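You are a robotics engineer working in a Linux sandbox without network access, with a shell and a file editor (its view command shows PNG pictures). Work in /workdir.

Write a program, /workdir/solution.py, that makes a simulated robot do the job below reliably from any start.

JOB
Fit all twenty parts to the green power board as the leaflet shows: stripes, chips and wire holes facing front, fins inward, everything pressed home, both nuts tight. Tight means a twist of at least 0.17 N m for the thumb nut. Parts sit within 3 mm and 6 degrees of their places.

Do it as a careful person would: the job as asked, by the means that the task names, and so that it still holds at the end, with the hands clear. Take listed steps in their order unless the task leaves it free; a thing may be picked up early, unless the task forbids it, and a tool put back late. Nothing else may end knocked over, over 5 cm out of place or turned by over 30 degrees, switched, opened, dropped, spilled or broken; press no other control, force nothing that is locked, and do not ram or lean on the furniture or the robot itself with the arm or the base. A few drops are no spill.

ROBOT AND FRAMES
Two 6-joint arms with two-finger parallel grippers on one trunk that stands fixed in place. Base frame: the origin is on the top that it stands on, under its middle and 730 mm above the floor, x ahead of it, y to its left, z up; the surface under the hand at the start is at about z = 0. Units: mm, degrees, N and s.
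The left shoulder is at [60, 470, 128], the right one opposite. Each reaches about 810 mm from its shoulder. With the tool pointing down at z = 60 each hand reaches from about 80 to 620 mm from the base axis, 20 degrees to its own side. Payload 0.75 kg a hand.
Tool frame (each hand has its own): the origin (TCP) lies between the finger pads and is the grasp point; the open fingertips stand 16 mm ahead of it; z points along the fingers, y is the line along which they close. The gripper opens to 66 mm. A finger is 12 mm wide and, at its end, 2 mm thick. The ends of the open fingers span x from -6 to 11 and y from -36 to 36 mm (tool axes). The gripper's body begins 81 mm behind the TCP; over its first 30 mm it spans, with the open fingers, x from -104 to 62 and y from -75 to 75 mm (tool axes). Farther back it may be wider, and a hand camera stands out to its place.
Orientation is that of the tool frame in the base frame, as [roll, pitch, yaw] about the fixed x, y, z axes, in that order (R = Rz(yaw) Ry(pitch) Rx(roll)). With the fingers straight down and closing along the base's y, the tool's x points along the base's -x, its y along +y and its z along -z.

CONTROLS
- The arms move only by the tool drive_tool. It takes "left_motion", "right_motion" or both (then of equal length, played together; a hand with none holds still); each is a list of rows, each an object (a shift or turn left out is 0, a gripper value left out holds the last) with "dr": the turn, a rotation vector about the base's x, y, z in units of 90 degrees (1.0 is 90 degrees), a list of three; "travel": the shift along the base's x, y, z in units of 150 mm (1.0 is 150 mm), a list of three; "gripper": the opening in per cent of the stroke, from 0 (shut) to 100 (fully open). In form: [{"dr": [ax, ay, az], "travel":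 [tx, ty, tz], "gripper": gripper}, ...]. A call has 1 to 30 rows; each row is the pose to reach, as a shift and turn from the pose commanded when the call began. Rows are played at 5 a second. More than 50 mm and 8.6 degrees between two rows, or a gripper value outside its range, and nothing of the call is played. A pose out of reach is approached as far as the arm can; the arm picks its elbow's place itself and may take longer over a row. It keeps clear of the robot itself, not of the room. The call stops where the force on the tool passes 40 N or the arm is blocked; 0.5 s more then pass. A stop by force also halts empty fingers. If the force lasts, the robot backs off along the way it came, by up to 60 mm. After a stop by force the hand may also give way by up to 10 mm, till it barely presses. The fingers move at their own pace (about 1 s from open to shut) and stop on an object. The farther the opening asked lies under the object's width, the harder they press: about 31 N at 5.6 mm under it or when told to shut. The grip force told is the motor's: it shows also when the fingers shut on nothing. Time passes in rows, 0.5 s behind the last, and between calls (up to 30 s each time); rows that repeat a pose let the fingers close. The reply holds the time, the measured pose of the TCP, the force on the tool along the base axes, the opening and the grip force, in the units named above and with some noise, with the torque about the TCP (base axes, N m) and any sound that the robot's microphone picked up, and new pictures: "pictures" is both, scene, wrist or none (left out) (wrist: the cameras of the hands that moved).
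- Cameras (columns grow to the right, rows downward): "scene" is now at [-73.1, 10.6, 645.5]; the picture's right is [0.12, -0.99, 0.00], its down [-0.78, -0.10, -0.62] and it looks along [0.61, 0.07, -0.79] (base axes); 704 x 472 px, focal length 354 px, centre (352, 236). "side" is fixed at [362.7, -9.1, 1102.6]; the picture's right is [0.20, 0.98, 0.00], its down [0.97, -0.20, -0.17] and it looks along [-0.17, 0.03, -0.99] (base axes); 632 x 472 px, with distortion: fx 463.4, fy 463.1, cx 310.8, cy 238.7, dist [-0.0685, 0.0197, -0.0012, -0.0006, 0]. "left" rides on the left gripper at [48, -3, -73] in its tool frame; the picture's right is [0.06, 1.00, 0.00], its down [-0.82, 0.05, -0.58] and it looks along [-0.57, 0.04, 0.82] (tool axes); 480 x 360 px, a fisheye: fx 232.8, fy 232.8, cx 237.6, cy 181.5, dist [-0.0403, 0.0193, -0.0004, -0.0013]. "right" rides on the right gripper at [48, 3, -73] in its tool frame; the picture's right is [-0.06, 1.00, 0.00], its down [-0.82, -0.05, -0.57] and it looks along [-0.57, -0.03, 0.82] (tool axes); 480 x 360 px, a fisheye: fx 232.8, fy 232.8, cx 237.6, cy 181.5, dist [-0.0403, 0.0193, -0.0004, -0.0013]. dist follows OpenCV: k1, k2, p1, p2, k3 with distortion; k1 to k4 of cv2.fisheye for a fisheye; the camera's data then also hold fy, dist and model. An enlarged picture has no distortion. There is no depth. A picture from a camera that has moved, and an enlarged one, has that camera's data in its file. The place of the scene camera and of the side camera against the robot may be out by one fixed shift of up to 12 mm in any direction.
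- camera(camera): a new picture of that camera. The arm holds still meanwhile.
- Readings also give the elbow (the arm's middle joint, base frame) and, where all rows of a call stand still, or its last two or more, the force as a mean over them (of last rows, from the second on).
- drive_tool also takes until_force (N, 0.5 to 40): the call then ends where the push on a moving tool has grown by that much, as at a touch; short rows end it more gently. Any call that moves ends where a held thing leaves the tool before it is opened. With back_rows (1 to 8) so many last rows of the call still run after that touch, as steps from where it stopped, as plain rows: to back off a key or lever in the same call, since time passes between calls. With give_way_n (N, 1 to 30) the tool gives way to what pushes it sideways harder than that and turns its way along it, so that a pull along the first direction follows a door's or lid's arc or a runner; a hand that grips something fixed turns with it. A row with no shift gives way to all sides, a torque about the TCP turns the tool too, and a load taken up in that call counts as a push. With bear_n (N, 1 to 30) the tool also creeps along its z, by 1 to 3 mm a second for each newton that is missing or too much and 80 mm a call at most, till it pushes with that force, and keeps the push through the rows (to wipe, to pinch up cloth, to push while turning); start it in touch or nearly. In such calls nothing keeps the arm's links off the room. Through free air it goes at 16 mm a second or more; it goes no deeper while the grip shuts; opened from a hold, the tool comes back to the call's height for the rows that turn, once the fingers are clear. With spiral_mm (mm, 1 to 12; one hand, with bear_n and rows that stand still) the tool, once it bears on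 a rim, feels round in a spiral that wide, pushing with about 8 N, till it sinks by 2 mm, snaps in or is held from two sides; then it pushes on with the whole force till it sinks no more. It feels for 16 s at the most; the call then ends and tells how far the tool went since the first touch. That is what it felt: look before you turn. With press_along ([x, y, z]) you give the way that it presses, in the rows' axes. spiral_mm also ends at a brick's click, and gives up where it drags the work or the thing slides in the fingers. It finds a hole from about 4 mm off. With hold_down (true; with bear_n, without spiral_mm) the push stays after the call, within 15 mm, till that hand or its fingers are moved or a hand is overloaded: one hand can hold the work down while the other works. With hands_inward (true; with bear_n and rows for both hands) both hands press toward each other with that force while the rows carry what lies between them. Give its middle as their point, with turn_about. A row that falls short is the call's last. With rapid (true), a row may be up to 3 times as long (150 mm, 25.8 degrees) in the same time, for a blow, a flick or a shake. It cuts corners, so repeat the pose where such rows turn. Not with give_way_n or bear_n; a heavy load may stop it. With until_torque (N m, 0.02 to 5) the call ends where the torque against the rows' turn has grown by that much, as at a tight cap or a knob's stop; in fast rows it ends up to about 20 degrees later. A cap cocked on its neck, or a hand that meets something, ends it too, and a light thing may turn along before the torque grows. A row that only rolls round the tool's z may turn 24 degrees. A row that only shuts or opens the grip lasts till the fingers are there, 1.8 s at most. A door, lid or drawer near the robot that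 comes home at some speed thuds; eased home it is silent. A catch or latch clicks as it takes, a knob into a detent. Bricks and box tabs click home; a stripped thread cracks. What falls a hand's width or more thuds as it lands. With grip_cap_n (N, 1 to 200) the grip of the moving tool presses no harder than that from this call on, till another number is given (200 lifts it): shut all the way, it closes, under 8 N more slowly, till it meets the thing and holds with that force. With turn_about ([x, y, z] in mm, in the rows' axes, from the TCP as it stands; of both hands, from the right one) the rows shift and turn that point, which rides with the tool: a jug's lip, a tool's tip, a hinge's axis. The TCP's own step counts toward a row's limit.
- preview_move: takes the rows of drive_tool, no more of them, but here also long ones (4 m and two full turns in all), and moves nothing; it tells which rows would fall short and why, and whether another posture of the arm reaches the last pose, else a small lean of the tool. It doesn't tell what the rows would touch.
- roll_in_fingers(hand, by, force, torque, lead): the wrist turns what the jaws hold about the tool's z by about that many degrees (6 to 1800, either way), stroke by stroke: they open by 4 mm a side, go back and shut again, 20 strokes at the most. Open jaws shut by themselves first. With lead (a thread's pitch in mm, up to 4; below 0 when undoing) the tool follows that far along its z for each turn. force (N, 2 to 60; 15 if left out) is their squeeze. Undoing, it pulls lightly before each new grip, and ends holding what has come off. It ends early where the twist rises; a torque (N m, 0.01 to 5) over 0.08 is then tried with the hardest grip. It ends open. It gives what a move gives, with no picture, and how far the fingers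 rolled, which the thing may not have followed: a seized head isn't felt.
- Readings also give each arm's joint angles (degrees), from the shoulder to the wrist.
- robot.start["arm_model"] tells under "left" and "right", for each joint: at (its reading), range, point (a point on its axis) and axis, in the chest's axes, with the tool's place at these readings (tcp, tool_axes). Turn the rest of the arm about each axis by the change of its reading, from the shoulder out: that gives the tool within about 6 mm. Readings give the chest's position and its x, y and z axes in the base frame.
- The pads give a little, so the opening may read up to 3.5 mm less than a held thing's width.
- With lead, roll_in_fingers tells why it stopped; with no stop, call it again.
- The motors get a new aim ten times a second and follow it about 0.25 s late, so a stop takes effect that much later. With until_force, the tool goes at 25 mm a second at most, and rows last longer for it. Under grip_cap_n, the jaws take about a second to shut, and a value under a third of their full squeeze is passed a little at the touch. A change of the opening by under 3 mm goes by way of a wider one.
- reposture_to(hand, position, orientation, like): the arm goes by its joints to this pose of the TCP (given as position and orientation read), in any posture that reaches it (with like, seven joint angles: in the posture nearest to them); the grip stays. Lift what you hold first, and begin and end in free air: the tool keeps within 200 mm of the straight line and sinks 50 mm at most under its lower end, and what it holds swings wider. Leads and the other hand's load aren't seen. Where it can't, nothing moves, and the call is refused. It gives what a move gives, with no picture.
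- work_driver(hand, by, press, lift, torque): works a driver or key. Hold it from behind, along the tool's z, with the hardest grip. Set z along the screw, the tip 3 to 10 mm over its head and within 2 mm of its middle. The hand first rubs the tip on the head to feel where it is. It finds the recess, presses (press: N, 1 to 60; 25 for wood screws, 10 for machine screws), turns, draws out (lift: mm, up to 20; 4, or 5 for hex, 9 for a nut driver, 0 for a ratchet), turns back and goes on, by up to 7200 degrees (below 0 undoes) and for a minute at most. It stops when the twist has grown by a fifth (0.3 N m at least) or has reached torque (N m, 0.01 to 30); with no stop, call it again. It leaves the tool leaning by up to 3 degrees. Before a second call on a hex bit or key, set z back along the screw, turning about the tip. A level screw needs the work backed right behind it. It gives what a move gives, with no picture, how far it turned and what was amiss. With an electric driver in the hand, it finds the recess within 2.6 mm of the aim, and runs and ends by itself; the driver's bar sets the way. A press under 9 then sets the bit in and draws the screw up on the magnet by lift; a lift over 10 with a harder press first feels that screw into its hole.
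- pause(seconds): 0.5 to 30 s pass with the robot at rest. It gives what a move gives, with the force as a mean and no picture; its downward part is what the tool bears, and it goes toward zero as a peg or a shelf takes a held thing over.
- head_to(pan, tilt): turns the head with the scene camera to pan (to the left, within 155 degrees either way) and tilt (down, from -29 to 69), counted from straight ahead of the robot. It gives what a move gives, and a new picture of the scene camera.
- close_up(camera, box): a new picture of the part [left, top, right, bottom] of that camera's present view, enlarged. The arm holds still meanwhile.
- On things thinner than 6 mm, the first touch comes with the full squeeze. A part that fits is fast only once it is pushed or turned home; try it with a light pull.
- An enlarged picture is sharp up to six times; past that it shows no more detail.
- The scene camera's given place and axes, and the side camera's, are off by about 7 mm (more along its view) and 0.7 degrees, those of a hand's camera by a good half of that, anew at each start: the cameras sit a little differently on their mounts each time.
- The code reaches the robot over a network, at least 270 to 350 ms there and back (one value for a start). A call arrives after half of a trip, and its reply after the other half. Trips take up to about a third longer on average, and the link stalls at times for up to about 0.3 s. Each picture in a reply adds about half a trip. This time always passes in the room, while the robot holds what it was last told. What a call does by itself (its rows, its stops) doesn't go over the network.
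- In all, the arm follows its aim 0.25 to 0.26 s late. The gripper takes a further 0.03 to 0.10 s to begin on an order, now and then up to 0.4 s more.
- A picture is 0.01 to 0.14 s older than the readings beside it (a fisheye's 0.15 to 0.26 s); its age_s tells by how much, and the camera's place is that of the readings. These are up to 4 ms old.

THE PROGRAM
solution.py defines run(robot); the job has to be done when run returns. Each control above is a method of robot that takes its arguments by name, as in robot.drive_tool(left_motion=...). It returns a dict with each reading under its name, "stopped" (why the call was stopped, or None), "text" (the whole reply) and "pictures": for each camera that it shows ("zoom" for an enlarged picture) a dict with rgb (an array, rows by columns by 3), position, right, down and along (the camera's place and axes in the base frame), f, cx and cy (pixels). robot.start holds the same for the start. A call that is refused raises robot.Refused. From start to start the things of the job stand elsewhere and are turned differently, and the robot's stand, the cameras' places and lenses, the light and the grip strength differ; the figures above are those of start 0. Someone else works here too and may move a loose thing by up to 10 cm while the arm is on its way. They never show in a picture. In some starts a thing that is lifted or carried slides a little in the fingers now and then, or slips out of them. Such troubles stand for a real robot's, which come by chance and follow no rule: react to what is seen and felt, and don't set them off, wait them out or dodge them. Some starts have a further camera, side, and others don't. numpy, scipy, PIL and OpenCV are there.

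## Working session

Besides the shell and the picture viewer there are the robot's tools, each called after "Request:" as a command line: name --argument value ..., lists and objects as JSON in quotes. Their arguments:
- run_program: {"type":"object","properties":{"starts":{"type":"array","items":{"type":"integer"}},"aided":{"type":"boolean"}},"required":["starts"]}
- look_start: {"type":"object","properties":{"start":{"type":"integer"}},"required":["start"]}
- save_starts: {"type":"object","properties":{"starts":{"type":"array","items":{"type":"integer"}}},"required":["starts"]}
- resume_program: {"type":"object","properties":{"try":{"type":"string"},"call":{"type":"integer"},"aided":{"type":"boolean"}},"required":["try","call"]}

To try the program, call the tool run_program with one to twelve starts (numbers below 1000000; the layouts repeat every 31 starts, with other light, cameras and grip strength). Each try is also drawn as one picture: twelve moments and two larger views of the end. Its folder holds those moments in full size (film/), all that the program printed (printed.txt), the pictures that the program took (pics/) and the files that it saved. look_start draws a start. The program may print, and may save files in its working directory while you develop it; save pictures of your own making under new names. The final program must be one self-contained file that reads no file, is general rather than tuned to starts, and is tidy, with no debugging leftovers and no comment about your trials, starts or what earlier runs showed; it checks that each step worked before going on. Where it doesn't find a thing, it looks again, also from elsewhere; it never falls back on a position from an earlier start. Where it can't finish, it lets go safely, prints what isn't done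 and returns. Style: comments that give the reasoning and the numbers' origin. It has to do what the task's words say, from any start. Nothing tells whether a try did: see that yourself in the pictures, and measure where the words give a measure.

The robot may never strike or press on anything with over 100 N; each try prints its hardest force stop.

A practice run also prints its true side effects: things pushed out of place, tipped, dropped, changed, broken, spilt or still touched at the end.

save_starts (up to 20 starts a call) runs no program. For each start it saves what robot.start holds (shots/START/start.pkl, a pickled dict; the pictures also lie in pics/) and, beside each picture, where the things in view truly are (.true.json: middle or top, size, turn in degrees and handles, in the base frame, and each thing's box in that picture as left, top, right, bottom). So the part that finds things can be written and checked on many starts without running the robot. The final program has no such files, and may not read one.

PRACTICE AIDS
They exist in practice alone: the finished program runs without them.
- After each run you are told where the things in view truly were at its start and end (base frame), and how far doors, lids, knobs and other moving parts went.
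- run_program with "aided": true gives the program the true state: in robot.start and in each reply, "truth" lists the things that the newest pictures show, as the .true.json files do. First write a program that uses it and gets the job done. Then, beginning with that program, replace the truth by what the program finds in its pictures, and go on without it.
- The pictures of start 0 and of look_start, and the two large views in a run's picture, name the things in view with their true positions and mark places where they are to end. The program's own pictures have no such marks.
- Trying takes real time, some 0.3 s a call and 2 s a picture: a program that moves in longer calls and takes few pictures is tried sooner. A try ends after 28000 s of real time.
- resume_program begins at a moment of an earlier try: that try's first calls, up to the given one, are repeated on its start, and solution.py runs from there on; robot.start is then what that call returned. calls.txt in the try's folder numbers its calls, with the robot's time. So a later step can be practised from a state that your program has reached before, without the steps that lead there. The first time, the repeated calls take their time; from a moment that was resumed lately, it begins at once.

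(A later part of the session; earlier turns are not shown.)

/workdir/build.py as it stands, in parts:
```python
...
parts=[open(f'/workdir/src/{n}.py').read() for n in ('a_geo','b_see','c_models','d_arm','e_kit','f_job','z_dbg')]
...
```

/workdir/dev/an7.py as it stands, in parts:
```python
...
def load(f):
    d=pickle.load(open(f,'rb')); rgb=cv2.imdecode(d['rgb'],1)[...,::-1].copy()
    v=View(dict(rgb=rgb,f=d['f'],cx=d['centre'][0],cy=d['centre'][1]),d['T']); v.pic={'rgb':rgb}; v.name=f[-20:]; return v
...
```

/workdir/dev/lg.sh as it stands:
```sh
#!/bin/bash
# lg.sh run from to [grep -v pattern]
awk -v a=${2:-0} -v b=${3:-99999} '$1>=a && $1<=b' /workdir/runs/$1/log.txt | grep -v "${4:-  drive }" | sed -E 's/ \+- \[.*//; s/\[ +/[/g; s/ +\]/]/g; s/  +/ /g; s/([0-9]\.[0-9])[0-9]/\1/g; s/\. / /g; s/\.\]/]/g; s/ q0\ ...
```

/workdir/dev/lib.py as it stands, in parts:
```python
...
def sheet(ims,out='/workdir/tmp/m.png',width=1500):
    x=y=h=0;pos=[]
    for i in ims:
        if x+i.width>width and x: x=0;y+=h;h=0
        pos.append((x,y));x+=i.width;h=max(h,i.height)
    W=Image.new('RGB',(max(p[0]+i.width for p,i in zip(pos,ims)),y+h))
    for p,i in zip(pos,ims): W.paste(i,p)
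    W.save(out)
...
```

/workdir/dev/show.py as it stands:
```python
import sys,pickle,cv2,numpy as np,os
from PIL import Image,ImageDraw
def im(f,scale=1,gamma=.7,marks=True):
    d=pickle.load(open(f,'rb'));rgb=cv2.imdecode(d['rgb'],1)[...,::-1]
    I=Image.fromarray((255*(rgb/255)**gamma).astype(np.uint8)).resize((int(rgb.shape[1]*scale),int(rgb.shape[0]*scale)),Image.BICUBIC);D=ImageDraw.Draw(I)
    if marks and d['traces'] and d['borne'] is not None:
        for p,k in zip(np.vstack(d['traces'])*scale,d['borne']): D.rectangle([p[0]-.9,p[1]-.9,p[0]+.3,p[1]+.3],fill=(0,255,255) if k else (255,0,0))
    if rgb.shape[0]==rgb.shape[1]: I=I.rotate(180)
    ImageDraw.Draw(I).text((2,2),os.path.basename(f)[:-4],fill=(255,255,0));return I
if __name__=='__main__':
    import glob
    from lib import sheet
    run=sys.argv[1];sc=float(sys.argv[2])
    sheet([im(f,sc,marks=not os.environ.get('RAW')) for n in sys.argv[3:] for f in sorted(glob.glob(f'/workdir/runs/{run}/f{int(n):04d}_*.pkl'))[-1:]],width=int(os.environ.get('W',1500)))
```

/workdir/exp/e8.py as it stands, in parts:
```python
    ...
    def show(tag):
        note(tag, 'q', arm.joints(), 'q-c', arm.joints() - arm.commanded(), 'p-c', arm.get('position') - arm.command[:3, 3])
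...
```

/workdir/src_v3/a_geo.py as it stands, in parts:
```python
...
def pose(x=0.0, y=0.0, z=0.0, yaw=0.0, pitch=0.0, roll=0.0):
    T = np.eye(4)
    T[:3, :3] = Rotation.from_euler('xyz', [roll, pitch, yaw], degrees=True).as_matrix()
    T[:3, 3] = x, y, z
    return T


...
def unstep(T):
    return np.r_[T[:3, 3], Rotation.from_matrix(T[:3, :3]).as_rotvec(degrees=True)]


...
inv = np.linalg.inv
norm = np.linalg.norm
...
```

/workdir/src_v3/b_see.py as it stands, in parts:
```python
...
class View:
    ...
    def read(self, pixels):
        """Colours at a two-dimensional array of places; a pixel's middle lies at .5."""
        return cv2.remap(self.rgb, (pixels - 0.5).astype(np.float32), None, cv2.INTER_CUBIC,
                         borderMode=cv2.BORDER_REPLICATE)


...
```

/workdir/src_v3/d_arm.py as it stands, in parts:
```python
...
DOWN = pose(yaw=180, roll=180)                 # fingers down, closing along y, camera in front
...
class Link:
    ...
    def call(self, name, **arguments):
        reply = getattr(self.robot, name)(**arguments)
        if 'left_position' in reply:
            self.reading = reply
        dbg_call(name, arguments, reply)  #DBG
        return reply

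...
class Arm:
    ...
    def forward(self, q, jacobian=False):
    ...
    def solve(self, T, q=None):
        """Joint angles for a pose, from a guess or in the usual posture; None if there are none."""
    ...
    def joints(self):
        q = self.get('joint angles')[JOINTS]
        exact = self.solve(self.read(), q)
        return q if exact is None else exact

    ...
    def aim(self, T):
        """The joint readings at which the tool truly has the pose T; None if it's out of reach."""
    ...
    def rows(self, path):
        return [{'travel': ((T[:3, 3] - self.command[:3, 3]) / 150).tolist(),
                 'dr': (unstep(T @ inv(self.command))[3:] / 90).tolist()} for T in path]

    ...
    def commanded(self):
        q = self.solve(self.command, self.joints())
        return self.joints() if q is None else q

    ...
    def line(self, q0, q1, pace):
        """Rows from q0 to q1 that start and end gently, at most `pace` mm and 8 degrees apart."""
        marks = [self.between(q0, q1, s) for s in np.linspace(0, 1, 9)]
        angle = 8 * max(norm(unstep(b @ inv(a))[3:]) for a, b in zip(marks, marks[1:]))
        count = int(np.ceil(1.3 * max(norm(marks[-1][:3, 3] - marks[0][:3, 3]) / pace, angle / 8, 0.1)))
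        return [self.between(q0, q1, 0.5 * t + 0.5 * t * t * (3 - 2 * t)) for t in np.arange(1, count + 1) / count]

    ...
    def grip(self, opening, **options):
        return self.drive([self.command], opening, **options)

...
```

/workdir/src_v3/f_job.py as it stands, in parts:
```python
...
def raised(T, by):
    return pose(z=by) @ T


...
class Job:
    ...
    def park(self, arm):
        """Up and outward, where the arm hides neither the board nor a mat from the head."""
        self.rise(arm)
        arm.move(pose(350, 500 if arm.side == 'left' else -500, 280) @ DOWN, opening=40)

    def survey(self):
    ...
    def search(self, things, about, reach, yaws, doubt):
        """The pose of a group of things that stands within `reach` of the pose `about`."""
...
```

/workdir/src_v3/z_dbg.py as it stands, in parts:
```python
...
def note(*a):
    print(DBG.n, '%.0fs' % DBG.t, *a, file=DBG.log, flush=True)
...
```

Request:
run_program --starts '[0,1,2,3,4,5,7,9]' --aided true

```text
start 0: the program ran to its end; ended at 85 s after 57 calls; force stops 0; side effects: none; picture: runs/025_start0/film.png
truly, at the start (base frame, mm): transistor heat sink middle [322.0, 416.0, 32.0], turned -77.0 degrees; transistor heat sink middle [351.0, 288.0, 32.0], turned -77.0 degrees; cooling fan middle [419.0, 298.0, 39.0], turned 13.0 degrees; clamp bar middle [393.0, 416.0, 19.0], turned -77.0 degrees; film capacitor middle [257.0, 431.0, 24.0], turned -77.0 degrees; film capacitor middle [272.0, 364.0, 24.0], turned -77.0 degrees; large transformer middle [357.0, -269.0, 33.0], turned -105.0 degrees; small transformer middle [250.0, -365.0, 24.0], turned -105.0 degrees; ring choke middle [333.0, -354.0, 31.0], turned -15.0 degrees; relay middle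 [187.0, -344.0, 22.0], turned -105.0 degrees; thumb nut middle [286.0, 301.0, 22.0], turned -77.0 degrees; thumb nut middle [299.0, 242.0, 22.0], turned -77.0 degrees; striped capacitor middle [197.0, 419.0, 34.0], turned -77.0 degrees; striped capacitor middle [211.0, 357.0, 34.0], turned 13.0 degrees; striped capacitor middle [224.0, 294.0, 34.0], turned 103.0 degrees; striped capacitor middle [238.0, 232.0, 34.0], turned -77.0 degrees
truly, at the end (base frame, mm): transistor heat sink middle [322.0, 416.0, 32.0], turned -77.0 degrees; transistor heat sink middle [351.0, 288.0, 32.0], turned -77.0 degrees; cooling fan middle [419.0, 298.0, 39.0], turned 13.0 degrees; clamp bar middle [393.0, 416.0, 19.0], turned -77.0 degrees; film capacitor middle [257.0, 431.0, 24.0], turned -77.0 degrees; film capacitor middle [338.0, 62.0, 32.0], turned -91.0 degrees; large transformer middle [357.0, -269.0, 33.0], turned -105.0 degrees; small transformer middle [250.0, -365.0, 24.0], turned -105.0 degrees; ring choke middle [333.0, -354.0, 31.0], turned -15.0 degrees; relay middle [187.0, -344.0, 22.0], turned -105.0 degrees; thumb nut middle [286.0, 301.0, 22.0], turned -77.0 degrees; thumb nut middle [299.0, 242.0, 22.0], turned -77.0 degrees; striped capacitor middle [197.0, 419.0, 34.0], turned -77.0 degrees; striped capacitor middle [211.0, 357.0, 34.0], turned 13.0 degrees; striped capacitor middle [224.0, 294.0, 34.0], turned 103.0 degrees; striped capacitor middle [238.0, 232.0, 34.0], turned -77.0 degrees

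start 1: the program ran to its end; ended at 81 s after 52 calls; force stops 0; side effects: none; picture: runs/025_start1/film.png
truly, at the start (base frame, mm): transistor heat sink middle [331.0, 484.0, 32.0], turned -89.0 degrees; transistor heat sink middle [333.0, 353.0, 32.0], turned -89.0 degrees; cooling fan middle [402.0, 349.0, 39.0], turned 1.0 degrees; clamp bar middle [401.0, 470.0, 19.0], turned -89.0 degrees; film capacitor middle [270.0, 513.0, 24.0], turned -89.0 degrees; film capacitor middle [271.0, 444.0, 24.0], turned -89.0 degrees; large transformer middle [451.0, -199.0, 33.0], turned -79.0 degrees; small transformer middle [397.0, -332.0, 24.0], turned -79.0 degrees; ring choke middle [467.0, -285.0, 31.0], turned 11.0 degrees; relay middle [332.0, -341.0, 22.0], turned -79.0 degrees; thumb nut middle [272.0, 379.0, 22.0], turned -89.0 degrees; thumb nut middle [273.0, 319.0, 22.0], turned -89.0 degrees; striped capacitor middle [209.0, 513.0, 34.0], turned -89.0 degrees; striped capacitor middle [210.0, 449.0, 34.0], turned 1.0 degrees; striped capacitor middle [211.0, 385.0, 34.0], turned 91.0 degrees; striped capacitor middle [212.0, 322.0, 34.0], turned -89.0 degrees
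truly, at the end (base frame, mm): transistor heat sink middle [331.0, 484.0, 32.0], turned -89.0 degrees; transistor heat sink middle [333.0, 353.0, 32.0], turned -89.0 degrees; cooling fan middle [402.0, 349.0, 39.0], turned 1.0 degrees; clamp bar middle [401.0, 470.0, 19.0], turned -89.0 degrees; film capacitor middle [270.0, 513.0, 24.0], turned -89.0 degrees; film capacitor middle [338.0, 112.0, 32.0], turned -90.0 degrees; large transformer middle [451.0, -199.0, 33.0], turned -79.0 degrees; small transformer middle [397.0, -332.0, 24.0], turned -79.0 degrees; ring choke middle [467.0, -285.0, 31.0], turned 11.0 degrees; relay middle [332.0, -341.0, 22.0], turned -79.0 degrees; thumb nut middle [272.0, 379.0, 22.0], turned -89.0 degrees; thumb nut middle [273.0, 319.0, 22.0], turned -89.0 degrees; striped capacitor middle [209.0, 513.0, 34.0], turned -89.0 degrees; striped capacitor middle [210.0, 449.0, 34.0], turned 1.0 degrees; striped capacitor middle [211.0, 385.0, 34.0], turned 91.0 degrees; striped capacitor middle [212.0, 322.0, 34.0], turned -89.0 degrees

start 2: the program ran to its end; ended at 78 s after 54 calls; force stops 0; side effects: none; picture: runs/025_start2/film.png
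truly, at the start (base frame, mm): transistor heat sink middle [342.0, 416.0, 32.0], turned -95.0 degrees; transistor heat sink middle [330.0, 286.0, 32.0], turned -95.0 degrees; cooling fan middle [399.0, 274.0, 39.0], turned -5.0 degrees; clamp bar middle [409.0, 395.0, 19.0], turned -95.0 degrees; film capacitor middle [284.0, 451.0, 24.0], turned -95.0 degrees; film capacitor middle [278.0, 382.0, 24.0], turned -95.0 degrees; large transformer middle [332.0, -285.0, 33.0], turned -100.0 degrees; small transformer middle [233.0, -390.0, 24.0], turned -100.0 degrees; ring choke middle [316.0, -372.0, 31.0], turned -10.0 degrees; relay middle [169.0, -375.0, 22.0], turned -100.0 degrees; thumb nut middle [272.0, 318.0, 22.0], turned -95.0 degrees; thumb nut middle [267.0, 258.0, 22.0], turned -95.0 degrees; striped capacitor middle [223.0, 457.0, 34.0], turned -95.0 degrees; striped capacitor middle [218.0, 393.0, 34.0], turned -5.0 degrees; striped capacitor middle [212.0, 330.0, 34.0], turned 85.0 degrees; striped capacitor middle [206.0, 267.0, 34.0], turned -95.0 degrees
truly, at the end (base frame, mm): transistor heat sink middle [342.0, 416.0, 32.0], turned -95.0 degrees; transistor heat sink middle [330.0, 286.0, 32.0], turned -95.0 degrees; cooling fan middle [399.0, 274.0, 39.0], turned -5.0 degrees; clamp bar middle [409.0, 395.0, 19.0], turned -95.0 degrees; film capacitor middle [284.0, 451.0, 24.0], turned -95.0 degrees; film capacitor middle [288.0, 62.0, 32.0], turned -89.0 degrees; large transformer middle [332.0, -285.0, 33.0], turned -100.0 degrees; small transformer middle [233.0, -390.0, 24.0], turned -100.0 degrees; ring choke middle [316.0, -372.0, 31.0], turned -10.0 degrees; relay middle [169.0, -375.0, 22.0], turned -100.0 degrees; thumb nut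 middle [272.0, 318.0, 22.0], turned -95.0 degrees; thumb nut middle [267.0, 258.0, 22.0], turned -95.0 degrees; striped capacitor middle [223.0, 457.0, 34.0], turned -95.0 degrees; striped capacitor middle [218.0, 393.0, 34.0], turned -5.0 degrees; striped capacitor middle [212.0, 330.0, 34.0], turned 85.0 degrees; striped capacitor middle [206.0, 267.0, 34.0], turned -95.0 degrees

start 3: the program ran to its end; ended at 82 s after 53 calls; force stops 0; side effects: none; picture: runs/025_start3/film.png
truly, at the start (base frame, mm): transistor heat sink middle [362.0, 493.0, 32.0], turned -90.0 degrees; transistor heat sink middle [361.0, 362.0, 32.0], turned -90.0 degrees; cooling fan middle [430.0, 356.0, 39.0], turned 0.0 degrees; clamp bar middle [431.0, 477.0, 19.0], turned -90.0 degrees; film capacitor middle [301.0, 522.0, 24.0], turned -90.0 degrees; film capacitor middle [301.0, 453.0, 24.0], turned -90.0 degrees; large transformer middle [459.0, -242.0, 33.0], turned -101.0 degrees; small transformer middle [359.0, -345.0, 24.0], turned -101.0 degrees; ring choke middle [442.0, -328.0, 31.0], turned -11.0 degrees; relay middle [295.0, -328.0, 22.0], turned -101.0 degrees; thumb nut middle [301.0, 388.0, 22.0], turned -90.0 degrees; thumb nut middle [300.0, 328.0, 22.0], turned -90.0 degrees; striped capacitor middle [240.0, 523.0, 34.0], turned -90.0 degrees; striped capacitor middle [240.0, 460.0, 34.0], turned 0.0 degrees; striped capacitor middle [239.0, 396.0, 34.0], turned 90.0 degrees; striped capacitor middle [239.0, 332.0, 34.0], turned -90.0 degrees
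truly, at the end (base frame, mm): transistor heat sink middle [362.0, 493.0, 32.0], turned -90.0 degrees; transistor heat sink middle [361.0, 362.0, 32.0], turned -90.0 degrees; cooling fan middle [430.0, 356.0, 39.0], turned 0.0 degrees; clamp bar middle [431.0, 477.0, 19.0], turned -90.0 degrees; film capacitor middle [301.0, 522.0, 24.0], turned -90.0 degrees; film capacitor middle [338.0, 112.0, 32.0], turned -90.0 degrees; large transformer middle [459.0, -242.0, 33.0], turned -101.0 degrees; small transformer middle [359.0, -345.0, 24.0], turned -101.0 degrees; ring choke middle [442.0, -328.0, 31.0], turned -11.0 degrees; relay middle [295.0, -328.0, 22.0], turned -101.0 degrees; thumb nut middle [301.0, 388.0, 22.0], turned -90.0 degrees; thumb nut middle [300.0, 328.0, 22.0], turned -90.0 degrees; striped capacitor middle [240.0, 523.0, 34.0], turned -90.0 degrees; striped capacitor middle [240.0, 460.0, 34.0], turned 0.0 degrees; striped capacitor middle [239.0, 396.0, 34.0], turned 90.0 degrees; striped capacitor middle [239.0, 332.0, 34.0], turned -90.0 degrees

start 4: the program ran to its end; ended at 79 s after 56 calls; force stops 0; side effects: none; picture: runs/025_start4/film.png
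truly, at the start (base frame, mm): transistor heat sink middle [332.0, 424.0, 32.0], turned -94.0 degrees; transistor heat sink middle [322.0, 294.0, 32.0], turned -94.0 degrees; cooling fan middle [391.0, 283.0, 39.0], turned -4.0 degrees; clamp bar middle [400.0, 403.0, 19.0], turned -94.0 degrees; film capacitor middle [274.0, 458.0, 24.0], turned -94.0 degrees; film capacitor middle [269.0, 389.0, 24.0], turned -94.0 degrees; large transformer middle [392.0, -245.0, 33.0], turned -87.0 degrees; small transformer middle [320.0, -369.0, 24.0], turned -87.0 degrees; ring choke middle [396.0, -333.0, 31.0], turned 3.0 degrees; relay middle [254.0, -369.0, 22.0], turned -87.0 degrees; thumb nut middle [264.0, 325.0, 22.0], turned -94.0 degrees; thumb nut middle [259.0, 265.0, 22.0], turned -94.0 degrees; striped capacitor middle [213.0, 464.0, 34.0], turned -94.0 degrees; striped capacitor middle [208.0, 400.0, 34.0], turned -4.0 degrees; striped capacitor middle [203.0, 337.0, 34.0], turned 86.0 degrees; striped capacitor middle [198.0, 273.0, 34.0], turned -94.0 degrees
truly, at the end (base frame, mm): transistor heat sink middle [332.0, 424.0, 32.0], turned -94.0 degrees; transistor heat sink middle [322.0, 294.0, 32.0], turned -94.0 degrees; cooling fan middle [391.0, 283.0, 39.0], turned -4.0 degrees; clamp bar middle [400.0, 403.0, 19.0], turned -94.0 degrees; film capacitor middle [274.0, 458.0, 24.0], turned -94.0 degrees; film capacitor middle [288.0, 62.0, 32.0], turned -90.0 degrees; large transformer middle [392.0, -245.0, 33.0], turned -87.0 degrees; small transformer middle [320.0, -369.0, 24.0], turned -87.0 degrees; ring choke middle [396.0, -333.0, 31.0], turned 3.0 degrees; relay middle [254.0, -369.0, 22.0], turned -87.0 degrees; thumb nut middle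 [264.0, 325.0, 22.0], turned -94.0 degrees; thumb nut middle [259.0, 265.0, 22.0], turned -94.0 degrees; striped capacitor middle [213.0, 464.0, 34.0], turned -94.0 degrees; striped capacitor middle [208.0, 400.0, 34.0], turned -4.0 degrees; striped capacitor middle [203.0, 337.0, 34.0], turned 86.0 degrees; striped capacitor middle [198.0, 273.0, 34.0], turned -94.0 degrees

start 5: the program ran to its end; ended at 77 s after 55 calls; force stops 0; side effects: none; picture: runs/025_start5/film.png
truly, at the start (base frame, mm): transistor heat sink middle [346.0, 451.0, 32.0], turned -96.0 degrees; transistor heat sink middle [333.0, 320.0, 32.0], turned -96.0 degrees; cooling fan middle [401.0, 308.0, 39.0], turned -6.0 degrees; clamp bar middle [413.0, 428.0, 19.0], turned -96.0 degrees; film capacitor middle [289.0, 485.0, 24.0], turned -96.0 degrees; film capacitor middle [282.0, 417.0, 24.0], turned -96.0 degrees; large transformer middle [470.0, -242.0, 33.0], turned -94.0 degrees; small transformer middle [383.0, -356.0, 24.0], turned -94.0 degrees; ring choke middle [463.0, -330.0, 31.0], turned -4.0 degrees; relay middle [317.0, -348.0, 22.0], turned -94.0 degrees; thumb nut middle [275.0, 353.0, 22.0], turned -96.0 degrees; thumb nut middle [269.0, 293.0, 22.0], turned -96.0 degrees; striped capacitor middle [228.0, 492.0, 34.0], turned -96.0 degrees; striped capacitor middle [221.0, 429.0, 34.0], turned -6.0 degrees; striped capacitor middle [215.0, 366.0, 34.0], turned 84.0 degrees; striped capacitor middle [209.0, 302.0, 34.0], turned -96.0 degrees
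truly, at the end (base frame, mm): transistor heat sink middle [346.0, 451.0, 32.0], turned -96.0 degrees; transistor heat sink middle [333.0, 320.0, 32.0], turned -96.0 degrees; cooling fan middle [401.0, 308.0, 39.0], turned -6.0 degrees; clamp bar middle [413.0, 428.0, 19.0], turned -96.0 degrees; film capacitor middle [289.0, 485.0, 24.0], turned -96.0 degrees; film capacitor middle [338.0, 112.0, 32.0], turned -90.0 degrees; large transformer middle [470.0, -242.0, 33.0], turned -94.0 degrees; small transformer middle [383.0, -356.0, 24.0], turned -94.0 degrees; ring choke middle [463.0, -330.0, 31.0], turned -4.0 degrees; relay middle [317.0, -348.0, 22.0], turned -94.0 degrees; thumb nut middle [275.0, 353.0, 22.0], turned -96.0 degrees; thumb nut middle [269.0, 293.0, 22.0], turned -96.0 degrees; striped capacitor middle [228.0, 492.0, 34.0], turned -96.0 degrees; striped capacitor middle [221.0, 429.0, 34.0], turned -6.0 degrees; striped capacitor middle [215.0, 366.0, 34.0], turned 84.0 degrees; striped capacitor middle [209.0, 302.0, 34.0], turned -96.0 degrees

start 7: the program ran to its end; ended at 91 s after 57 calls; force stops 0; side effects: none; picture: runs/025_start7/film.png
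truly, at the start (base frame, mm): transistor heat sink middle [333.0, 425.0, 32.0], turned -92.0 degrees; transistor heat sink middle [328.0, 294.0, 32.0], turned -92.0 degrees; cooling fan middle [397.0, 286.0, 39.0], turned -2.0 degrees; clamp bar middle [401.0, 407.0, 19.0], turned -92.0 degrees; film capacitor middle [273.0, 456.0, 24.0], turned -92.0 degrees; film capacitor middle [271.0, 387.0, 24.0], turned -92.0 degrees; large transformer middle [374.0, -266.0, 33.0], turned -94.0 degrees; small transformer middle [289.0, -381.0, 24.0], turned -94.0 degrees; ring choke middle [369.0, -353.0, 31.0], turned -4.0 degrees; relay middle [223.0, -373.0, 22.0], turned -94.0 degrees; thumb nut middle [268.0, 323.0, 22.0], turned -92.0 degrees; thumb nut middle [266.0, 263.0, 22.0], turned -92.0 degrees; striped capacitor middle [212.0, 459.0, 34.0], turned -92.0 degrees; striped capacitor middle [210.0, 396.0, 34.0], turned -2.0 degrees; striped capacitor middle [207.0, 332.0, 34.0], turned 88.0 degrees; striped capacitor middle [205.0, 269.0, 34.0], turned -92.0 degrees
truly, at the end (base frame, mm): transistor heat sink middle [333.0, 425.0, 32.0], turned -92.0 degrees; transistor heat sink middle [328.0, 294.0, 32.0], turned -92.0 degrees; cooling fan middle [397.0, 286.0, 39.0], turned -2.0 degrees; clamp bar middle [401.0, 407.0, 19.0], turned -92.0 degrees; film capacitor middle [273.0, 456.0, 24.0], turned -92.0 degrees; film capacitor middle [288.0, 62.0, 32.0], turned -90.0 degrees; large transformer middle [374.0, -266.0, 33.0], turned -94.0 degrees; small transformer middle [289.0, -381.0, 24.0], turned -94.0 degrees; ring choke middle [369.0, -353.0, 31.0], turned -4.0 degrees; relay middle [223.0, -373.0, 22.0], turned -94.0 degrees; thumb nut middle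 [268.0, 323.0, 22.0], turned -92.0 degrees; thumb nut middle [266.0, 263.0, 22.0], turned -92.0 degrees; striped capacitor middle [212.0, 459.0, 34.0], turned -92.0 degrees; striped capacitor middle [210.0, 396.0, 34.0], turned -2.0 degrees; striped capacitor middle [207.0, 332.0, 34.0], turned 88.0 degrees; striped capacitor middle [205.0, 269.0, 34.0], turned -92.0 degrees

start 9: the program ran to its end; ended at 77 s after 52 calls; force stops 0; side effects: none; picture: runs/025_start9/film.png
truly, at the start (base frame, mm): transistor heat sink middle [317.0, 404.0, 32.0], turned -84.0 degrees; transistor heat sink middle [331.0, 274.0, 32.0], turned -84.0 degrees; cooling fan middle [401.0, 276.0, 39.0], turned 6.0 degrees; clamp bar middle [388.0, 396.0, 19.0], turned -84.0 degrees; film capacitor middle [254.0, 426.0, 24.0], turned -84.0 degrees; film capacitor middle [261.0, 358.0, 24.0], turned -84.0 degrees; large transformer middle [368.0, -322.0, 33.0], turned -127.0 degrees; small transformer middle [233.0, -372.0, 24.0], turned -127.0 degrees; ring choke middle [315.0, -393.0, 31.0], turned -37.0 degrees; relay middle [182.0, -330.0, 22.0], turned -127.0 degrees; thumb nut middle [268.0, 293.0, 22.0], turned -84.0 degrees; thumb nut middle [275.0, 234.0, 22.0], turned -84.0 degrees; striped capacitor middle [193.0, 420.0, 34.0], turned -84.0 degrees; striped capacitor middle [200.0, 357.0, 34.0], turned 6.0 degrees; striped capacitor middle [207.0, 294.0, 34.0], turned 96.0 degrees; striped capacitor middle [214.0, 231.0, 34.0], turned -84.0 degrees
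truly, at the end (base frame, mm): transistor heat sink middle [317.0, 404.0, 32.0], turned -84.0 degrees; transistor heat sink middle [331.0, 274.0, 32.0], turned -84.0 degrees; cooling fan middle [401.0, 276.0, 39.0], turned 6.0 degrees; clamp bar middle [388.0, 396.0, 19.0], turned -84.0 degrees; film capacitor middle [254.0, 426.0, 24.0], turned -84.0 degrees; film capacitor middle [338.0, 63.0, 32.0], turned -90.0 degrees; large transformer middle [368.0, -322.0, 33.0], turned -127.0 degrees; small transformer middle [233.0, -372.0, 24.0], turned -127.0 degrees; ring choke middle [315.0, -393.0, 31.0], turned -37.0 degrees; relay middle [182.0, -330.0, 22.0], turned -127.0 degrees; thumb nut middle [268.0, 293.0, 22.0], turned -84.0 degrees; thumb nut middle [275.0, 234.0, 22.0], turned -84.0 degrees; striped capacitor middle [193.0, 420.0, 34.0], turned -84.0 degrees; striped capacitor middle [200.0, 357.0, 34.0], turned 6.0 degrees; striped capacitor middle [207.0, 294.0, 34.0], turned 96.0 degrees; striped capacitor middle [214.0, 231.0, 34.0], turned -84.0 degrees
```

```bash
cd /workdir; cat > dev/x13.py <<'EOF'
import re,sys,glob
import numpy as np
for d in sorted(glob.glob('/workdir/runs/025_start*')):
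    L=[l for l in open(d+'/log.txt') if ' X ' in l]; ups=[]
    print(d[-6:])
    for l in L:
        t=re.sub(r'^\d+ \d+s X ','',l.strip()); t=re.sub(r'\[ +','[',re.sub(r' +\]',']',re.sub(' +',' ',t))); t=re.sub(r'(\d\.\d)\d',r'\1',t)
        if t.startswith(('up','at')):
            v=np.array(re.search(r'\[([^\]]*)\]',t).group(1).split(),float); ups.append(v)
        else: print('   ',t)
    U=np.array(ups); print('    z',U[:,2].round(0).astype(int),'xy up',U[7,:2],'xy down',U[-1,:2])
EOF
python dev/x13.py
```

```text
start0
    above [0.2 1.6 10.2] F [-2.3 3.8 -2.8]
    down [2.7 -0.3 4.9] F [-0.9 -1.6 14.7]
    trail [1.9 0.3 -5.1] neutral [4.8 -2.8 11.0]
    spiral stopped in row 3 (le [0.9 -0.2 -1.1] F [-1.5 2.1 1.9]
    still [0.9 -0.3 -1.0] F [-1.2 1.8 -1.2]
    open [0.3 0.2 -0.9] F [-2.6 3.8 -0.8]
    z [ 0  1  3  4  6  8 11 14 15 16 15 13 12  9  7  5] xy up [-1.8  2.6] xy down [ 1.1 -1.7]
start1
    above [1.1 0.8 8.6] F [-5.9 6.1 -0.7]
    trail [2.8 -3.3 5.9] neutral [1.9 -3.8 11.0]
    spiral stopped in row 3 (le [0.8 0.5 -1.2] F [2. -2.6 7.8]
    still [0.7 0.3 -1.2] F [1.7 -3.5 5.8]
    open [0.8 0.1 -1.3] F [3.5 -2.5 0.2]
    z [-1  0  1  4  6  9 13 17 18 17 17 15 13 11 10  6] xy up [-0.8  4. ] xy down [ 2.6 -1.1]
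start2
    above [1.2 1. 9.3] F [1.8 -1.9 0.1]
    down [1.4 0.9 4.6] F [0.9 -1.8 16.8]
    trail [2.2 -0.1 -4.2] neutral [2.2 -3.4 10.4]
    spiral stopped in row 3 (le [-0.3 -0.0 -1.3] F [-2.3 3.1 -0.2]
    still [-0.3 0.0 -1.1] F [-1.8 2.4 -0.8]
    open [-0.2 -0.0 -0.9] F [-2.8 3.5 0.]
    z [-1  0  1  1  4  8 12 16 18 18 16 15 13 12  9  7] xy up [-1.7  3.3] xy down [ 1.  -2.3]
start3
    above [0.4 0.2 9.0] F [1.4 -1.1 2.5]
    down [-0.0 0.6 -0.1] F [1.8 -1.5 4.8]
    trail [-0.0 -1.4 -0.1] neutral [1.6 -1.8 9.4]
    spiral None [1.3 -0.2 -0.6] F [1.2 -6. 10.8]
    repos 1.1 [0.7 0.0 -0.4] F [-2.7 2.9 0.3]
    open [0.3 -0.2 0.1] F [-4.1 4.7 -1.3]
    z [ 1  2  4  6  8  9 12 16 17 16 16 15 13 11  9  7] xy up [-1.4  1.9] xy down [ 2.6 -2.2]
start4
    above [1.9 1.3 9.3] F [3. -7.1 -1.2]
    down [1.4 0.4 4.5] F [1.8 -2.5 15.9]
    trail [0.2 -1.8 -3.5] neutral [3.3 -3.4 11.2]
    spiral stopped in row 3 (le [-0.3 0.6 -1.1] F [-2.5 3.8 0.3]
    repos 1.1 [-0.5 -0.0 0.4] F [-1.3 1.9 0.1]
    open [-0.9 -0.5 0.4] F [0.2 0.9 0.3]
    z [ 1  2  4  7  9 12 14 18 18 18 16 15 13 12  9  8] xy up [-2.   0.5] xy down [ 1.2 -3.7]
start5
    above [1.3 0.2 9.7] F [1.4 -1.9 -1.4]
    trail [2.9 -4.7 16.6] neutral [1.7 -2.6 10.4]
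    spiral stopped in row 3 (le [1.0 0.2 -0.6] F [2.6 -3.9 6.6]
    still [1.0 -0.0 -0.6] F [3. -3.9 7.2]
    open [1.1 0.0 -0.7] F [2.6 -2. 1.]
    z [-1 -1  2  3  5  9 13 16 18 18 17 16 14 12 10  7] xy up [-1.2  2.5] xy down [ 2.6 -1.6]
start7
    above [-0.4 0.3 9.1] F [-0.9 1.4 -4.]
    down [0.7 0.0 1.3] F [0.6 -2.4 3.1]
    trail [1.7 -1.2 0.7] neutral [3.7 -2.9 12.3]
    spiral None [1.4 0.7 0.2] F [2.9 -14. 9.5]
    repos 1.1 [1.2 0.4 2.2] F [-4.3 6.5 -2.]
    open [2.1 -0.1 2.3] F [0.4 -1.6 0.6]
    z [ 3  3  6  8 10 13 15 20 20 21 20 17 16 13 12 10] xy up [1.  2.5] xy down [ 5.3 -2.7]
start9
    above [0.9 1.1 9.3] F [-5. 7.1 0.3]
    trail [3.9 -4.0 4.5] neutral [2.6 -2.8 11.3]
    spiral stopped in row 3 (le [0.9 0.1 -0.7] F [-1.4 1.3 0.2]
    repos 1.0 [0.8 0.0 -0.5] F [-5.3 6.8 -1.2]
    open [1.1 0.1 -0.4] F [-0.4 1.6 0.1]
    z [ 1  2  4  8 10 12 15 16 17 17 16 12 10  9  7  6] xy up [-0.4  1.9] xy down [ 3.  -2.2]
```

```bash
cd /workdir; W=200 dev/lg.sh 024_start2 14 40 "moved" | head -8;  W=200 dev/lg.sh 024_start2 805 820 "moved"; cat > dev/snap.py <<'EOF'
import sys,re,glob,collections
run=sys.argv[1]; R=collections.defaultdict(list)
for d in sorted(glob.glob(f'/workdir/runs/{run}_start*')):
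    name=''
    for l in open(d+'/log.txt'):
        m=re.search(r'GRIP (.*) \(',l)
        if m: name=re.sub(r' \d','',m.group(1)); last=None
        if 'heard=' in l and 'drive' in l: last=re.search(r'heard=(\w+)',l).group(1); continue
        if last and ' moved ' not in l:
            w=l.split(); R[name].append(last+':'+(w[2] if w[2]!='pressed' else w[3])); last=None
for k,v in R.items(): print(k,dict(collections.Counter(v)))
EOF
python dev/snap.py 024; python - <<'EOF'
import pickle,glob,numpy as np
np.set_printoptions(precision=2,suppress=True)
d=pickle.load(open(glob.glob('/workdir/shots/*/start.pkl')[0],'rb'))
m=d['arm_model']['left']
for k in m: print(k,np.array(m[k]).tolist())
EOF
```

```text
14 20s drive r 10 [224.9, -308.3, 170.1] F [3.8, 4.3, 0.1] o 66.0 0.0 
15 20s fit bearings q.8 643 [-6.3 1.1 9.0 0.1 0.2 0.6] [-6.3 1.1 9.0 0.1 0.2 0.6]
805 1293s fit bearings q.8 454 [-0.0 -0.1 0.2 -0.0 0.0 0.0] [-0.0 -0.1 0.2 -0.0 0.0 0.0]
805 1293s fit part q.9 113 [0.0 -0.8 0.2 1.0 -1.1 0.2] 
805 1293s RESULT red card q.9 [0.0 -0.8 0.2 1.0 -1.1 0.2]
805 1293s GRIP blue card (90, 0, np.float64(19.6), 86)
806 1295s drive r 3 [258.3, -71.4, 133.6] F [0.1, 1.0, -4.3] o 13.0 0.1 
807 1298s drive r 7 [264.8, -229.0, 125.9] F [4.8, 5.5, 0.5] o 16.0 0.0 
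808 1299s drive r 3 [265.3, -232.1, 89.9] F [0.4, -0.4, 2.8] o 16.0 0.0 
809 1299s fit bearings q.9 254 [-3.0 -0.9 -0.3 -0.5 -0.9 -0.5] [-3.0 -0.9 -0.3 -0.5 -0.9 -0.5]
809 1299s fit part q.7 100 [-0 -0.3 -0.0 0.0 -0.0 -0.2] 
810 1302s drive r 4 [259.1, -231.1, 64.6] F [0.5, 0.4, 3.1] o 16.0 0.0 
811 1302s fit bearings q.9 278 [-0.0 -0.3 -1.1 -0.0 0.1 -0.0] [-0.0 -0.3 -1.1 -0.0 0.1 -0.0]
811 1302s fit part q.8 142 [0.1 -0.1 -0.0 0 -0.1 0.1] 
812 1304s drive r 2 [258.8, -231.3, 55.3] F [1.2, 0.7, 3.4] o 16.0 0.1 
813 1305s drive r 1 [258.5, -231.1, 55.1] F [0.6, -0.7, 5.9] o 1.0 33.2 
813 1305s shut [0.1 0 0.6 0 0.1 -0] width 1.7 1.0
814 1307s drive r 6 [257.8, -231.3, 76.1] F [0.5, 0.5, -10.0] o 0.8 32.9 
815 1309s drive r 6 [256.3, -232.2, 149.1] F [0.3, -0.1, -9.2] o 0.8 33.0 
816 1312s drive r 7 [294.7, -78.0, 144.3] F [-5.3, -9.4, -5.3] o 1.0 33.2 
817 1313s drive r 4 [294.2, -68.7, 126.0] F [0.0, 5.2, 23.4] o 0.8 32.9 
818 1313s fit bearings q.1 248 [1.4 4.0 6.3 -2.1 -1.2 0.2] [42.8 43.6 6.3 -2.1 -1.2 0.2]
818 1313s TROUBLE blue card no bearings
at [36.11, -13.0, 0.0, 90.73, -0.06, 102.7, 35.98]
range [[-175.0, 175.0], [-104.0, 70.0], [0.0, 0.0], [2.0, 178.0], [-175.0, 175.0], [-105.0, 126.0], [-175.0, 175.0]]
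point [[60.0, 470.0, -48.0], [60.0, 470.0, 0.0], [60.0, 470.0, 0.0], [52.4, 475.6, 305.7], [210.3, 360.4, 348.2], [289.2, 302.8, 369.5], [288.6, 303.4, 264.8]]
axis [[0.0, 0.0, -1.0], [0.5893, 0.8079, 0.0], [0.0, 0.0, 0.0], [0.5893, 0.8079, 0.0], [-0.7895, 0.5758, -0.2125], [0.5891, 0.808, 0.001], [0.0054, -0.0052, 1.0]]
slides [False, False, False, False, False, False, False]
tcp [288.2, 303.9, 169.8]
tool_axes [[-1.0, 0.0012, 0.0046], [0.0012, 1.0, 0.0052], [-0.0046, 0.0052, -1.0]]Traceback (most recent call last):
  File "/workdir/dev/snap.py", line 9, in <module>
    if last and ' moved ' not in l:
       ^^^^
NameError: name 'last' is not defined. Did you mean: 'list'?
```

```bash
cd /workdir; sed -i "s/    name=''$/    name=''; last=None/" dev/snap.py; python dev/snap.py 024; cd dev; python - <<'EOF'
import show,glob
from lib import sheet
from PIL import Image
r='/workdir/runs/024_start2/'
S=sorted(glob.glob(r+'pics/*_scene.png'),key=lambda s:int(s.split('/')[-1].split('_')[0])); print([s[-14:] for s in S])
sheet([show.im(r+'f0818_bearings.pkl',marks=False),Image.open(S[-2]).convert('RGB')],width=1300)
EOF
grep -n "relay" ../runs/024_start2/log.txt | head; W=220 ./lg.sh 024_start2 15 50 "moved\|fit" | head -12
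```

```text
terminal block {'snap:30': 5, 'snap:SPIRAL': 6, 'pop:fit': 6, 'snap:22.5': 5, 'snap:15': 1}
fuse {'snap:15': 3, 'snap:30': 2, 'snap:22.5': 4}
striped capacitor {'snap:15': 13, 'snap:SPIRAL': 25, 'pop:sink': 8, 'snap:22.5': 24, 'pop:fit': 11, 'snap:sink': 2, 'pop:15': 2}
red card {'snap:15': 4, 'snap:22.5': 5, 'snap:sink': 2, 'snap:SPIRAL': 1}
blue card {'snap:22.5': 6, 'snap:15': 4, 'snap:SPIRAL': 1, 'pop:sink': 1, 'snap:sink': 1}
['/000_scene.png', '/006_scene.png', '/049_scene.png', '/382_scene.png', '/764_scene.png', '/879_scene.png', '/888_scene.png']
17:43 20s TROUBLE relay no grip reaches it
43 20s TROUBLE relay no grip reaches it
46 20s GRIP small transformer (0, 0, np.float64(11.0), 63)
47 37s drive r 5 [238.0, -382.2, 132.2] F [4.6, 3.2, 1.9] o 41.0 0.0 
48 38s drive r 4 [240.0, -384.2, 84.7] F [0.5, 1.1, 2.2] o 41.0 0.1 
50 41s drive r 5 [236.9, -388.3, 53.9] F [0.2, 0.6, 2.9] o 41.0 0.0 
```

View /workdir/tmp/m.png

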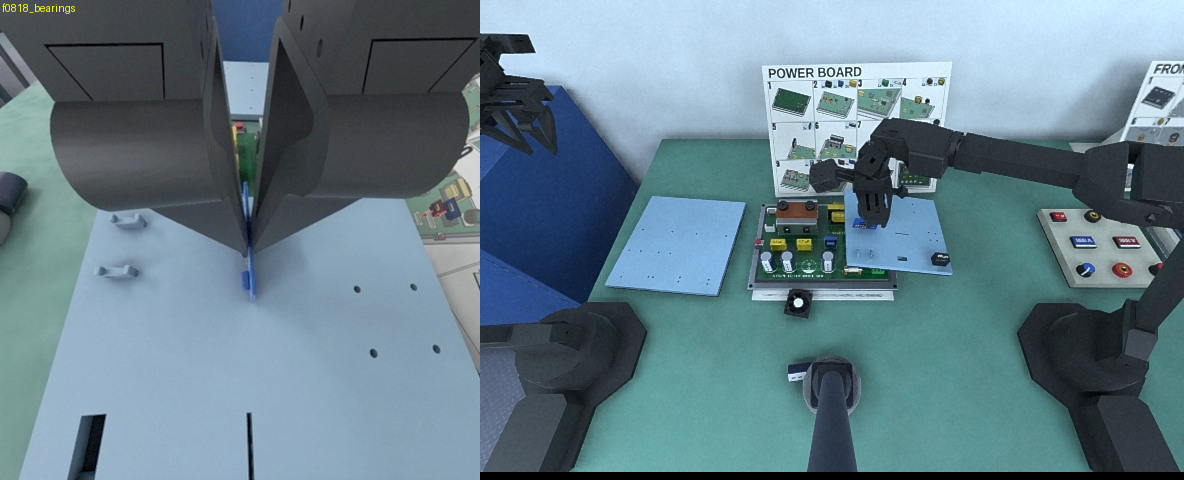

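```bash
cd /workdir; cat > exp/e14.py <<'EOF'
def run(robot):
    job = Job(robot); L, R = job.arms['left'], job.arms['right']
    def go(arm, T):
        e = Rotation.from_matrix(T[:3, :3]).as_euler('xyz', degrees=True)
        r = job.link.call('reposture_to', hand=arm.side, position=T[:3, 3].tolist(), orientation=e.tolist()); arm.command = T; arm.adrift = False
        note('X', arm.side, 'joints', arm.joints(), 'off', unstep(inv(T) @ arm.read()), r['stopped'])
    def look(z, y):
        z, y = np.array(z, float), np.array(y, float); z /= norm(z); y = y - z * (y @ z); y /= norm(y)
        T = np.eye(4); T[:3, :3] = np.c_[np.cross(y, z), y, z]; return T
    M = pose(330, 0, 300)
    def probe(tag, TL):
        go(L, TL @ pose(z=-110))
        r = job.link.call('preview_move', left_motion=L.rows([TL @ pose(z=z) for z in range(-100, 61, 10)]))
        note('X', tag, r['text'][:500].replace('\n', ' | '))
    job.park(L)
    go(R, M @ look((0, 1, -0.3), (1, 0, 0)))
    probe('opposite crossed', M @ look((0, -1, 0.3), (0, 0, 1)))
    probe('opposite parallel', M @ look((0, -1, 0.3), (-1, 0, 0)))
    probe('from above, same closing', M @ look((0, -0.3, -1), (-1, 0, 0)))
    probe('from above, crossed', M @ look((0, -0.3, -1), (0, 1, 0)))
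    job.link.call('camera', camera='scene'); job.link.call('camera', camera='left'); job.link.call('camera', camera='right')
    job.park(L); job.park(R)
    job.survey(); part = job.parts[0]; arm = R
    for turn in (0, 90, 180, 270):
        for lean in (-30, -15, 0, 15, 30):
            T = part.T @ part.grip(turn, lean); q = arm.aim(T)
            if q is None: note('X', turn, lean, 'no aim', arm.solve(T)); continue
            js = [arm.aim(raised(T, h)) for h in (105, 50, 0)]
            if any(j is None for j in js): note('X', turn, lean, 'no aim above'); continue
            path = arm.line(arm.commanded(), js[0], 45)[::4] + [arm.forward(j) for j in js]
            r = job.link.call('preview_move', right_motion=arm.rows(path))
            note('X', turn, lean, q.round(), len(path), r['text'][:230].replace('\n', ' | '))
EOF
python build.py exp/e14.py
```

```text
(no output)
```

Request:
run_program --starts '[2]' --aided true

```text
start 2: the program crashed; ended at 6 s after 3 calls; force stops 0; side effects: none; picture: runs/026_start2/film.png
truly, at the start (base frame, mm): transistor heat sink middle [342.0, 416.0, 32.0], turned -95.0 degrees; transistor heat sink middle [330.0, 286.0, 32.0], turned -95.0 degrees; cooling fan middle [399.0, 274.0, 39.0], turned -5.0 degrees; clamp bar middle [409.0, 395.0, 19.0], turned -95.0 degrees; film capacitor middle [284.0, 451.0, 24.0], turned -95.0 degrees; film capacitor middle [278.0, 382.0, 24.0], turned -95.0 degrees; large transformer middle [332.0, -285.0, 33.0], turned -100.0 degrees; small transformer middle [233.0, -390.0, 24.0], turned -100.0 degrees; ring choke middle [316.0, -372.0, 31.0], turned -10.0 degrees; relay middle [169.0, -375.0, 22.0], turned -100.0 degrees; thumb nut middle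 [272.0, 318.0, 22.0], turned -95.0 degrees; thumb nut middle [267.0, 258.0, 22.0], turned -95.0 degrees; striped capacitor middle [223.0, 457.0, 34.0], turned -95.0 degrees; striped capacitor middle [218.0, 393.0, 34.0], turned -5.0 degrees; striped capacitor middle [212.0, 330.0, 34.0], turned 85.0 degrees; striped capacitor middle [206.0, 267.0, 34.0], turned -95.0 degrees
truly, at the end (base frame, mm): transistor heat sink middle [342.0, 416.0, 32.0], turned -95.0 degrees; transistor heat sink middle [330.0, 286.0, 32.0], turned -95.0 degrees; cooling fan middle [399.0, 274.0, 39.0], turned -5.0 degrees; clamp bar middle [409.0, 395.0, 19.0], turned -95.0 degrees; film capacitor middle [284.0, 451.0, 24.0], turned -95.0 degrees; film capacitor middle [278.0, 382.0, 24.0], turned -95.0 degrees; large transformer middle [332.0, -285.0, 33.0], turned -100.0 degrees; small transformer middle [233.0, -390.0, 24.0], turned -100.0 degrees; ring choke middle [316.0, -372.0, 31.0], turned -10.0 degrees; relay middle [169.0, -375.0, 22.0], turned -100.0 degrees; thumb nut middle [272.0, 318.0, 22.0], turned -95.0 degrees; thumb nut middle [267.0, 258.0, 22.0], turned -95.0 degrees; striped capacitor middle [223.0, 457.0, 34.0], turned -95.0 degrees; striped capacitor middle [218.0, 393.0, 34.0], turned -5.0 degrees; striped capacitor middle [212.0, 330.0, 34.0], turned 85.0 degrees; striped capacitor middle [206.0, 267.0, 34.0], turned -95.0 degrees
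Traceback (most recent call last):
  File "solution.py", line 1335, in run
    probe('opposite crossed', M @ look((0, -1, 0.3), (0, 0, 1)))
    ~~~~~^^^^^^^^^^^^^^^^^^^^^^^^^^^^^^^^^^^^^^^^^^^^^^^^^^^^^^^
  File "solution.py", line 1330, in probe
    go(L, TL @ pose(z=-110))
    ~~^^^^^^^^^^^^^^^^^^^^^^
  File "solution.py", line 1323, in go
    r = job.link.call('reposture_to', hand=arm.side, position=T[:3, 3].tolist(), orientation=e.tolist()); arm.command = T; arm.adrift = False
  File "solution.py", line 612, in call
    reply = getattr(self.robot, name)(**arguments)
Refused: it found no way there; nothing moved
```

```bash
cd /workdir; grep " X " runs/026_start2/log.txt | sed -E 's/\[ +/[/g; s/ +\]/]/g; s/  +/ /g; s/\. / /g' | cut -c1-420
```

```text
2 5s X right joints [45.8 6.88 95.87 77.39 43.05 90.42] off [-8.91 -0.4 0.58 0.21 -1.2 0.09] None
```

```bash
cd /workdir; python - <<'EOF'
s=open('exp/e14.py').read()
s=s.replace("""        go(L, TL @ pose(z=-110))
        r = job.link.call('preview_move', left_motion=L.rows([TL @ pose(z=z) for z in range(-100, 61, 10)]))
        note('X', tag, r['text'][:500].replace('\\n', ' | '))
""","""        for back in (110, 160, 220):
            try: go(L, TL @ pose(z=-back)); break
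            except robot.Refused as e: note('X', tag, back, e)
        else: return
        r = job.link.call('preview_move', left_motion=L.rows([TL @ pose(z=z) for z in range(-100, 61, 10)]))
        note('X', tag, r['text'][:500].replace('\\n', ' | '))
        job.link.call('camera', camera='scene')
""").replace("look((0, 1, -0.3), (1, 0, 0))","look((0, 1, 0), (1, 0, 0))").replace("(0, -1, 0.3)","(0, -1, 0)").replace("(0, -0.3, -1)","(0, 0, -1)")
s=s.replace("    job.park(L); job.park(R)\n","    go(L, pose(350, 500, 280) @ DOWN); go(R, pose(350, -500, 280) @ DOWN)\n")
open('exp/e14.py','w').write(s)
EOF
python build.py exp/e14.py
```

```text
(no output)
```

Request:
run_program --starts '[2]' --aided true

```text
start 2: the program ran to its end; ended at 43 s after 50 calls; force stops 0; side effects: none; picture: runs/027_start2/film.png
truly, at the start (base frame, mm): transistor heat sink middle [342.0, 416.0, 32.0], turned -95.0 degrees; transistor heat sink middle [330.0, 286.0, 32.0], turned -95.0 degrees; cooling fan middle [399.0, 274.0, 39.0], turned -5.0 degrees; clamp bar middle [409.0, 395.0, 19.0], turned -95.0 degrees; film capacitor middle [284.0, 451.0, 24.0], turned -95.0 degrees; film capacitor middle [278.0, 382.0, 24.0], turned -95.0 degrees; large transformer middle [332.0, -285.0, 33.0], turned -100.0 degrees; small transformer middle [233.0, -390.0, 24.0], turned -100.0 degrees; ring choke middle [316.0, -372.0, 31.0], turned -10.0 degrees; relay middle [169.0, -375.0, 22.0], turned -100.0 degrees; thumb nut middle [272.0, 318.0, 22.0], turned -95.0 degrees; thumb nut middle [267.0, 258.0, 22.0], turned -95.0 degrees; striped capacitor middle [223.0, 457.0, 34.0], turned -95.0 degrees; striped capacitor middle [218.0, 393.0, 34.0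], turned -5.0 degrees; striped capacitor middle [212.0, 330.0, 34.0], turned 85.0 degrees; striped capacitor middle [206.0, 267.0, 34.0], turned -95.0 degrees
truly, at the end (base frame, mm): transistor heat sink middle [342.0, 416.0, 32.0], turned -95.0 degrees; transistor heat sink middle [330.0, 286.0, 32.0], turned -95.0 degrees; cooling fan middle [399.0, 274.0, 39.0], turned -5.0 degrees; clamp bar middle [409.0, 395.0, 19.0], turned -95.0 degrees; film capacitor middle [284.0, 451.0, 24.0], turned -95.0 degrees; film capacitor middle [278.0, 382.0, 24.0], turned -95.0 degrees; large transformer middle [332.0, -285.0, 33.0], turned -100.0 degrees; small transformer middle [233.0, -390.0, 24.0], turned -100.0 degrees; ring choke middle [316.0, -372.0, 31.0], turned -10.0 degrees; relay middle [169.0, -375.0, 22.0], turned -100.0 degrees; thumb nut middle [272.0, 318.0, 22.0], turned -95.0 degrees; thumb nut middle [267.0, 258.0, 22.0], turned -95.0 degrees; striped capacitor middle [223.0, 457.0, 34.0], turned -95.0 degrees; striped capacitor middle [218.0, 393.0, 34.0], turned -5.0 degrees; striped capacitor middle [212.0, 330.0, 34.0], turned 85.0 degrees; striped capacitor middle [206.0, 267.0, 34.0], turned -95.0 degrees
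solution.py:1340: UserWarning: Gimbal lock detected. Setting third angle to zero since it is not possible to uniquely determine all angles.
  probe('opposite parallel', M @ look((0, -1, 0), (-1, 0, 0)))
```

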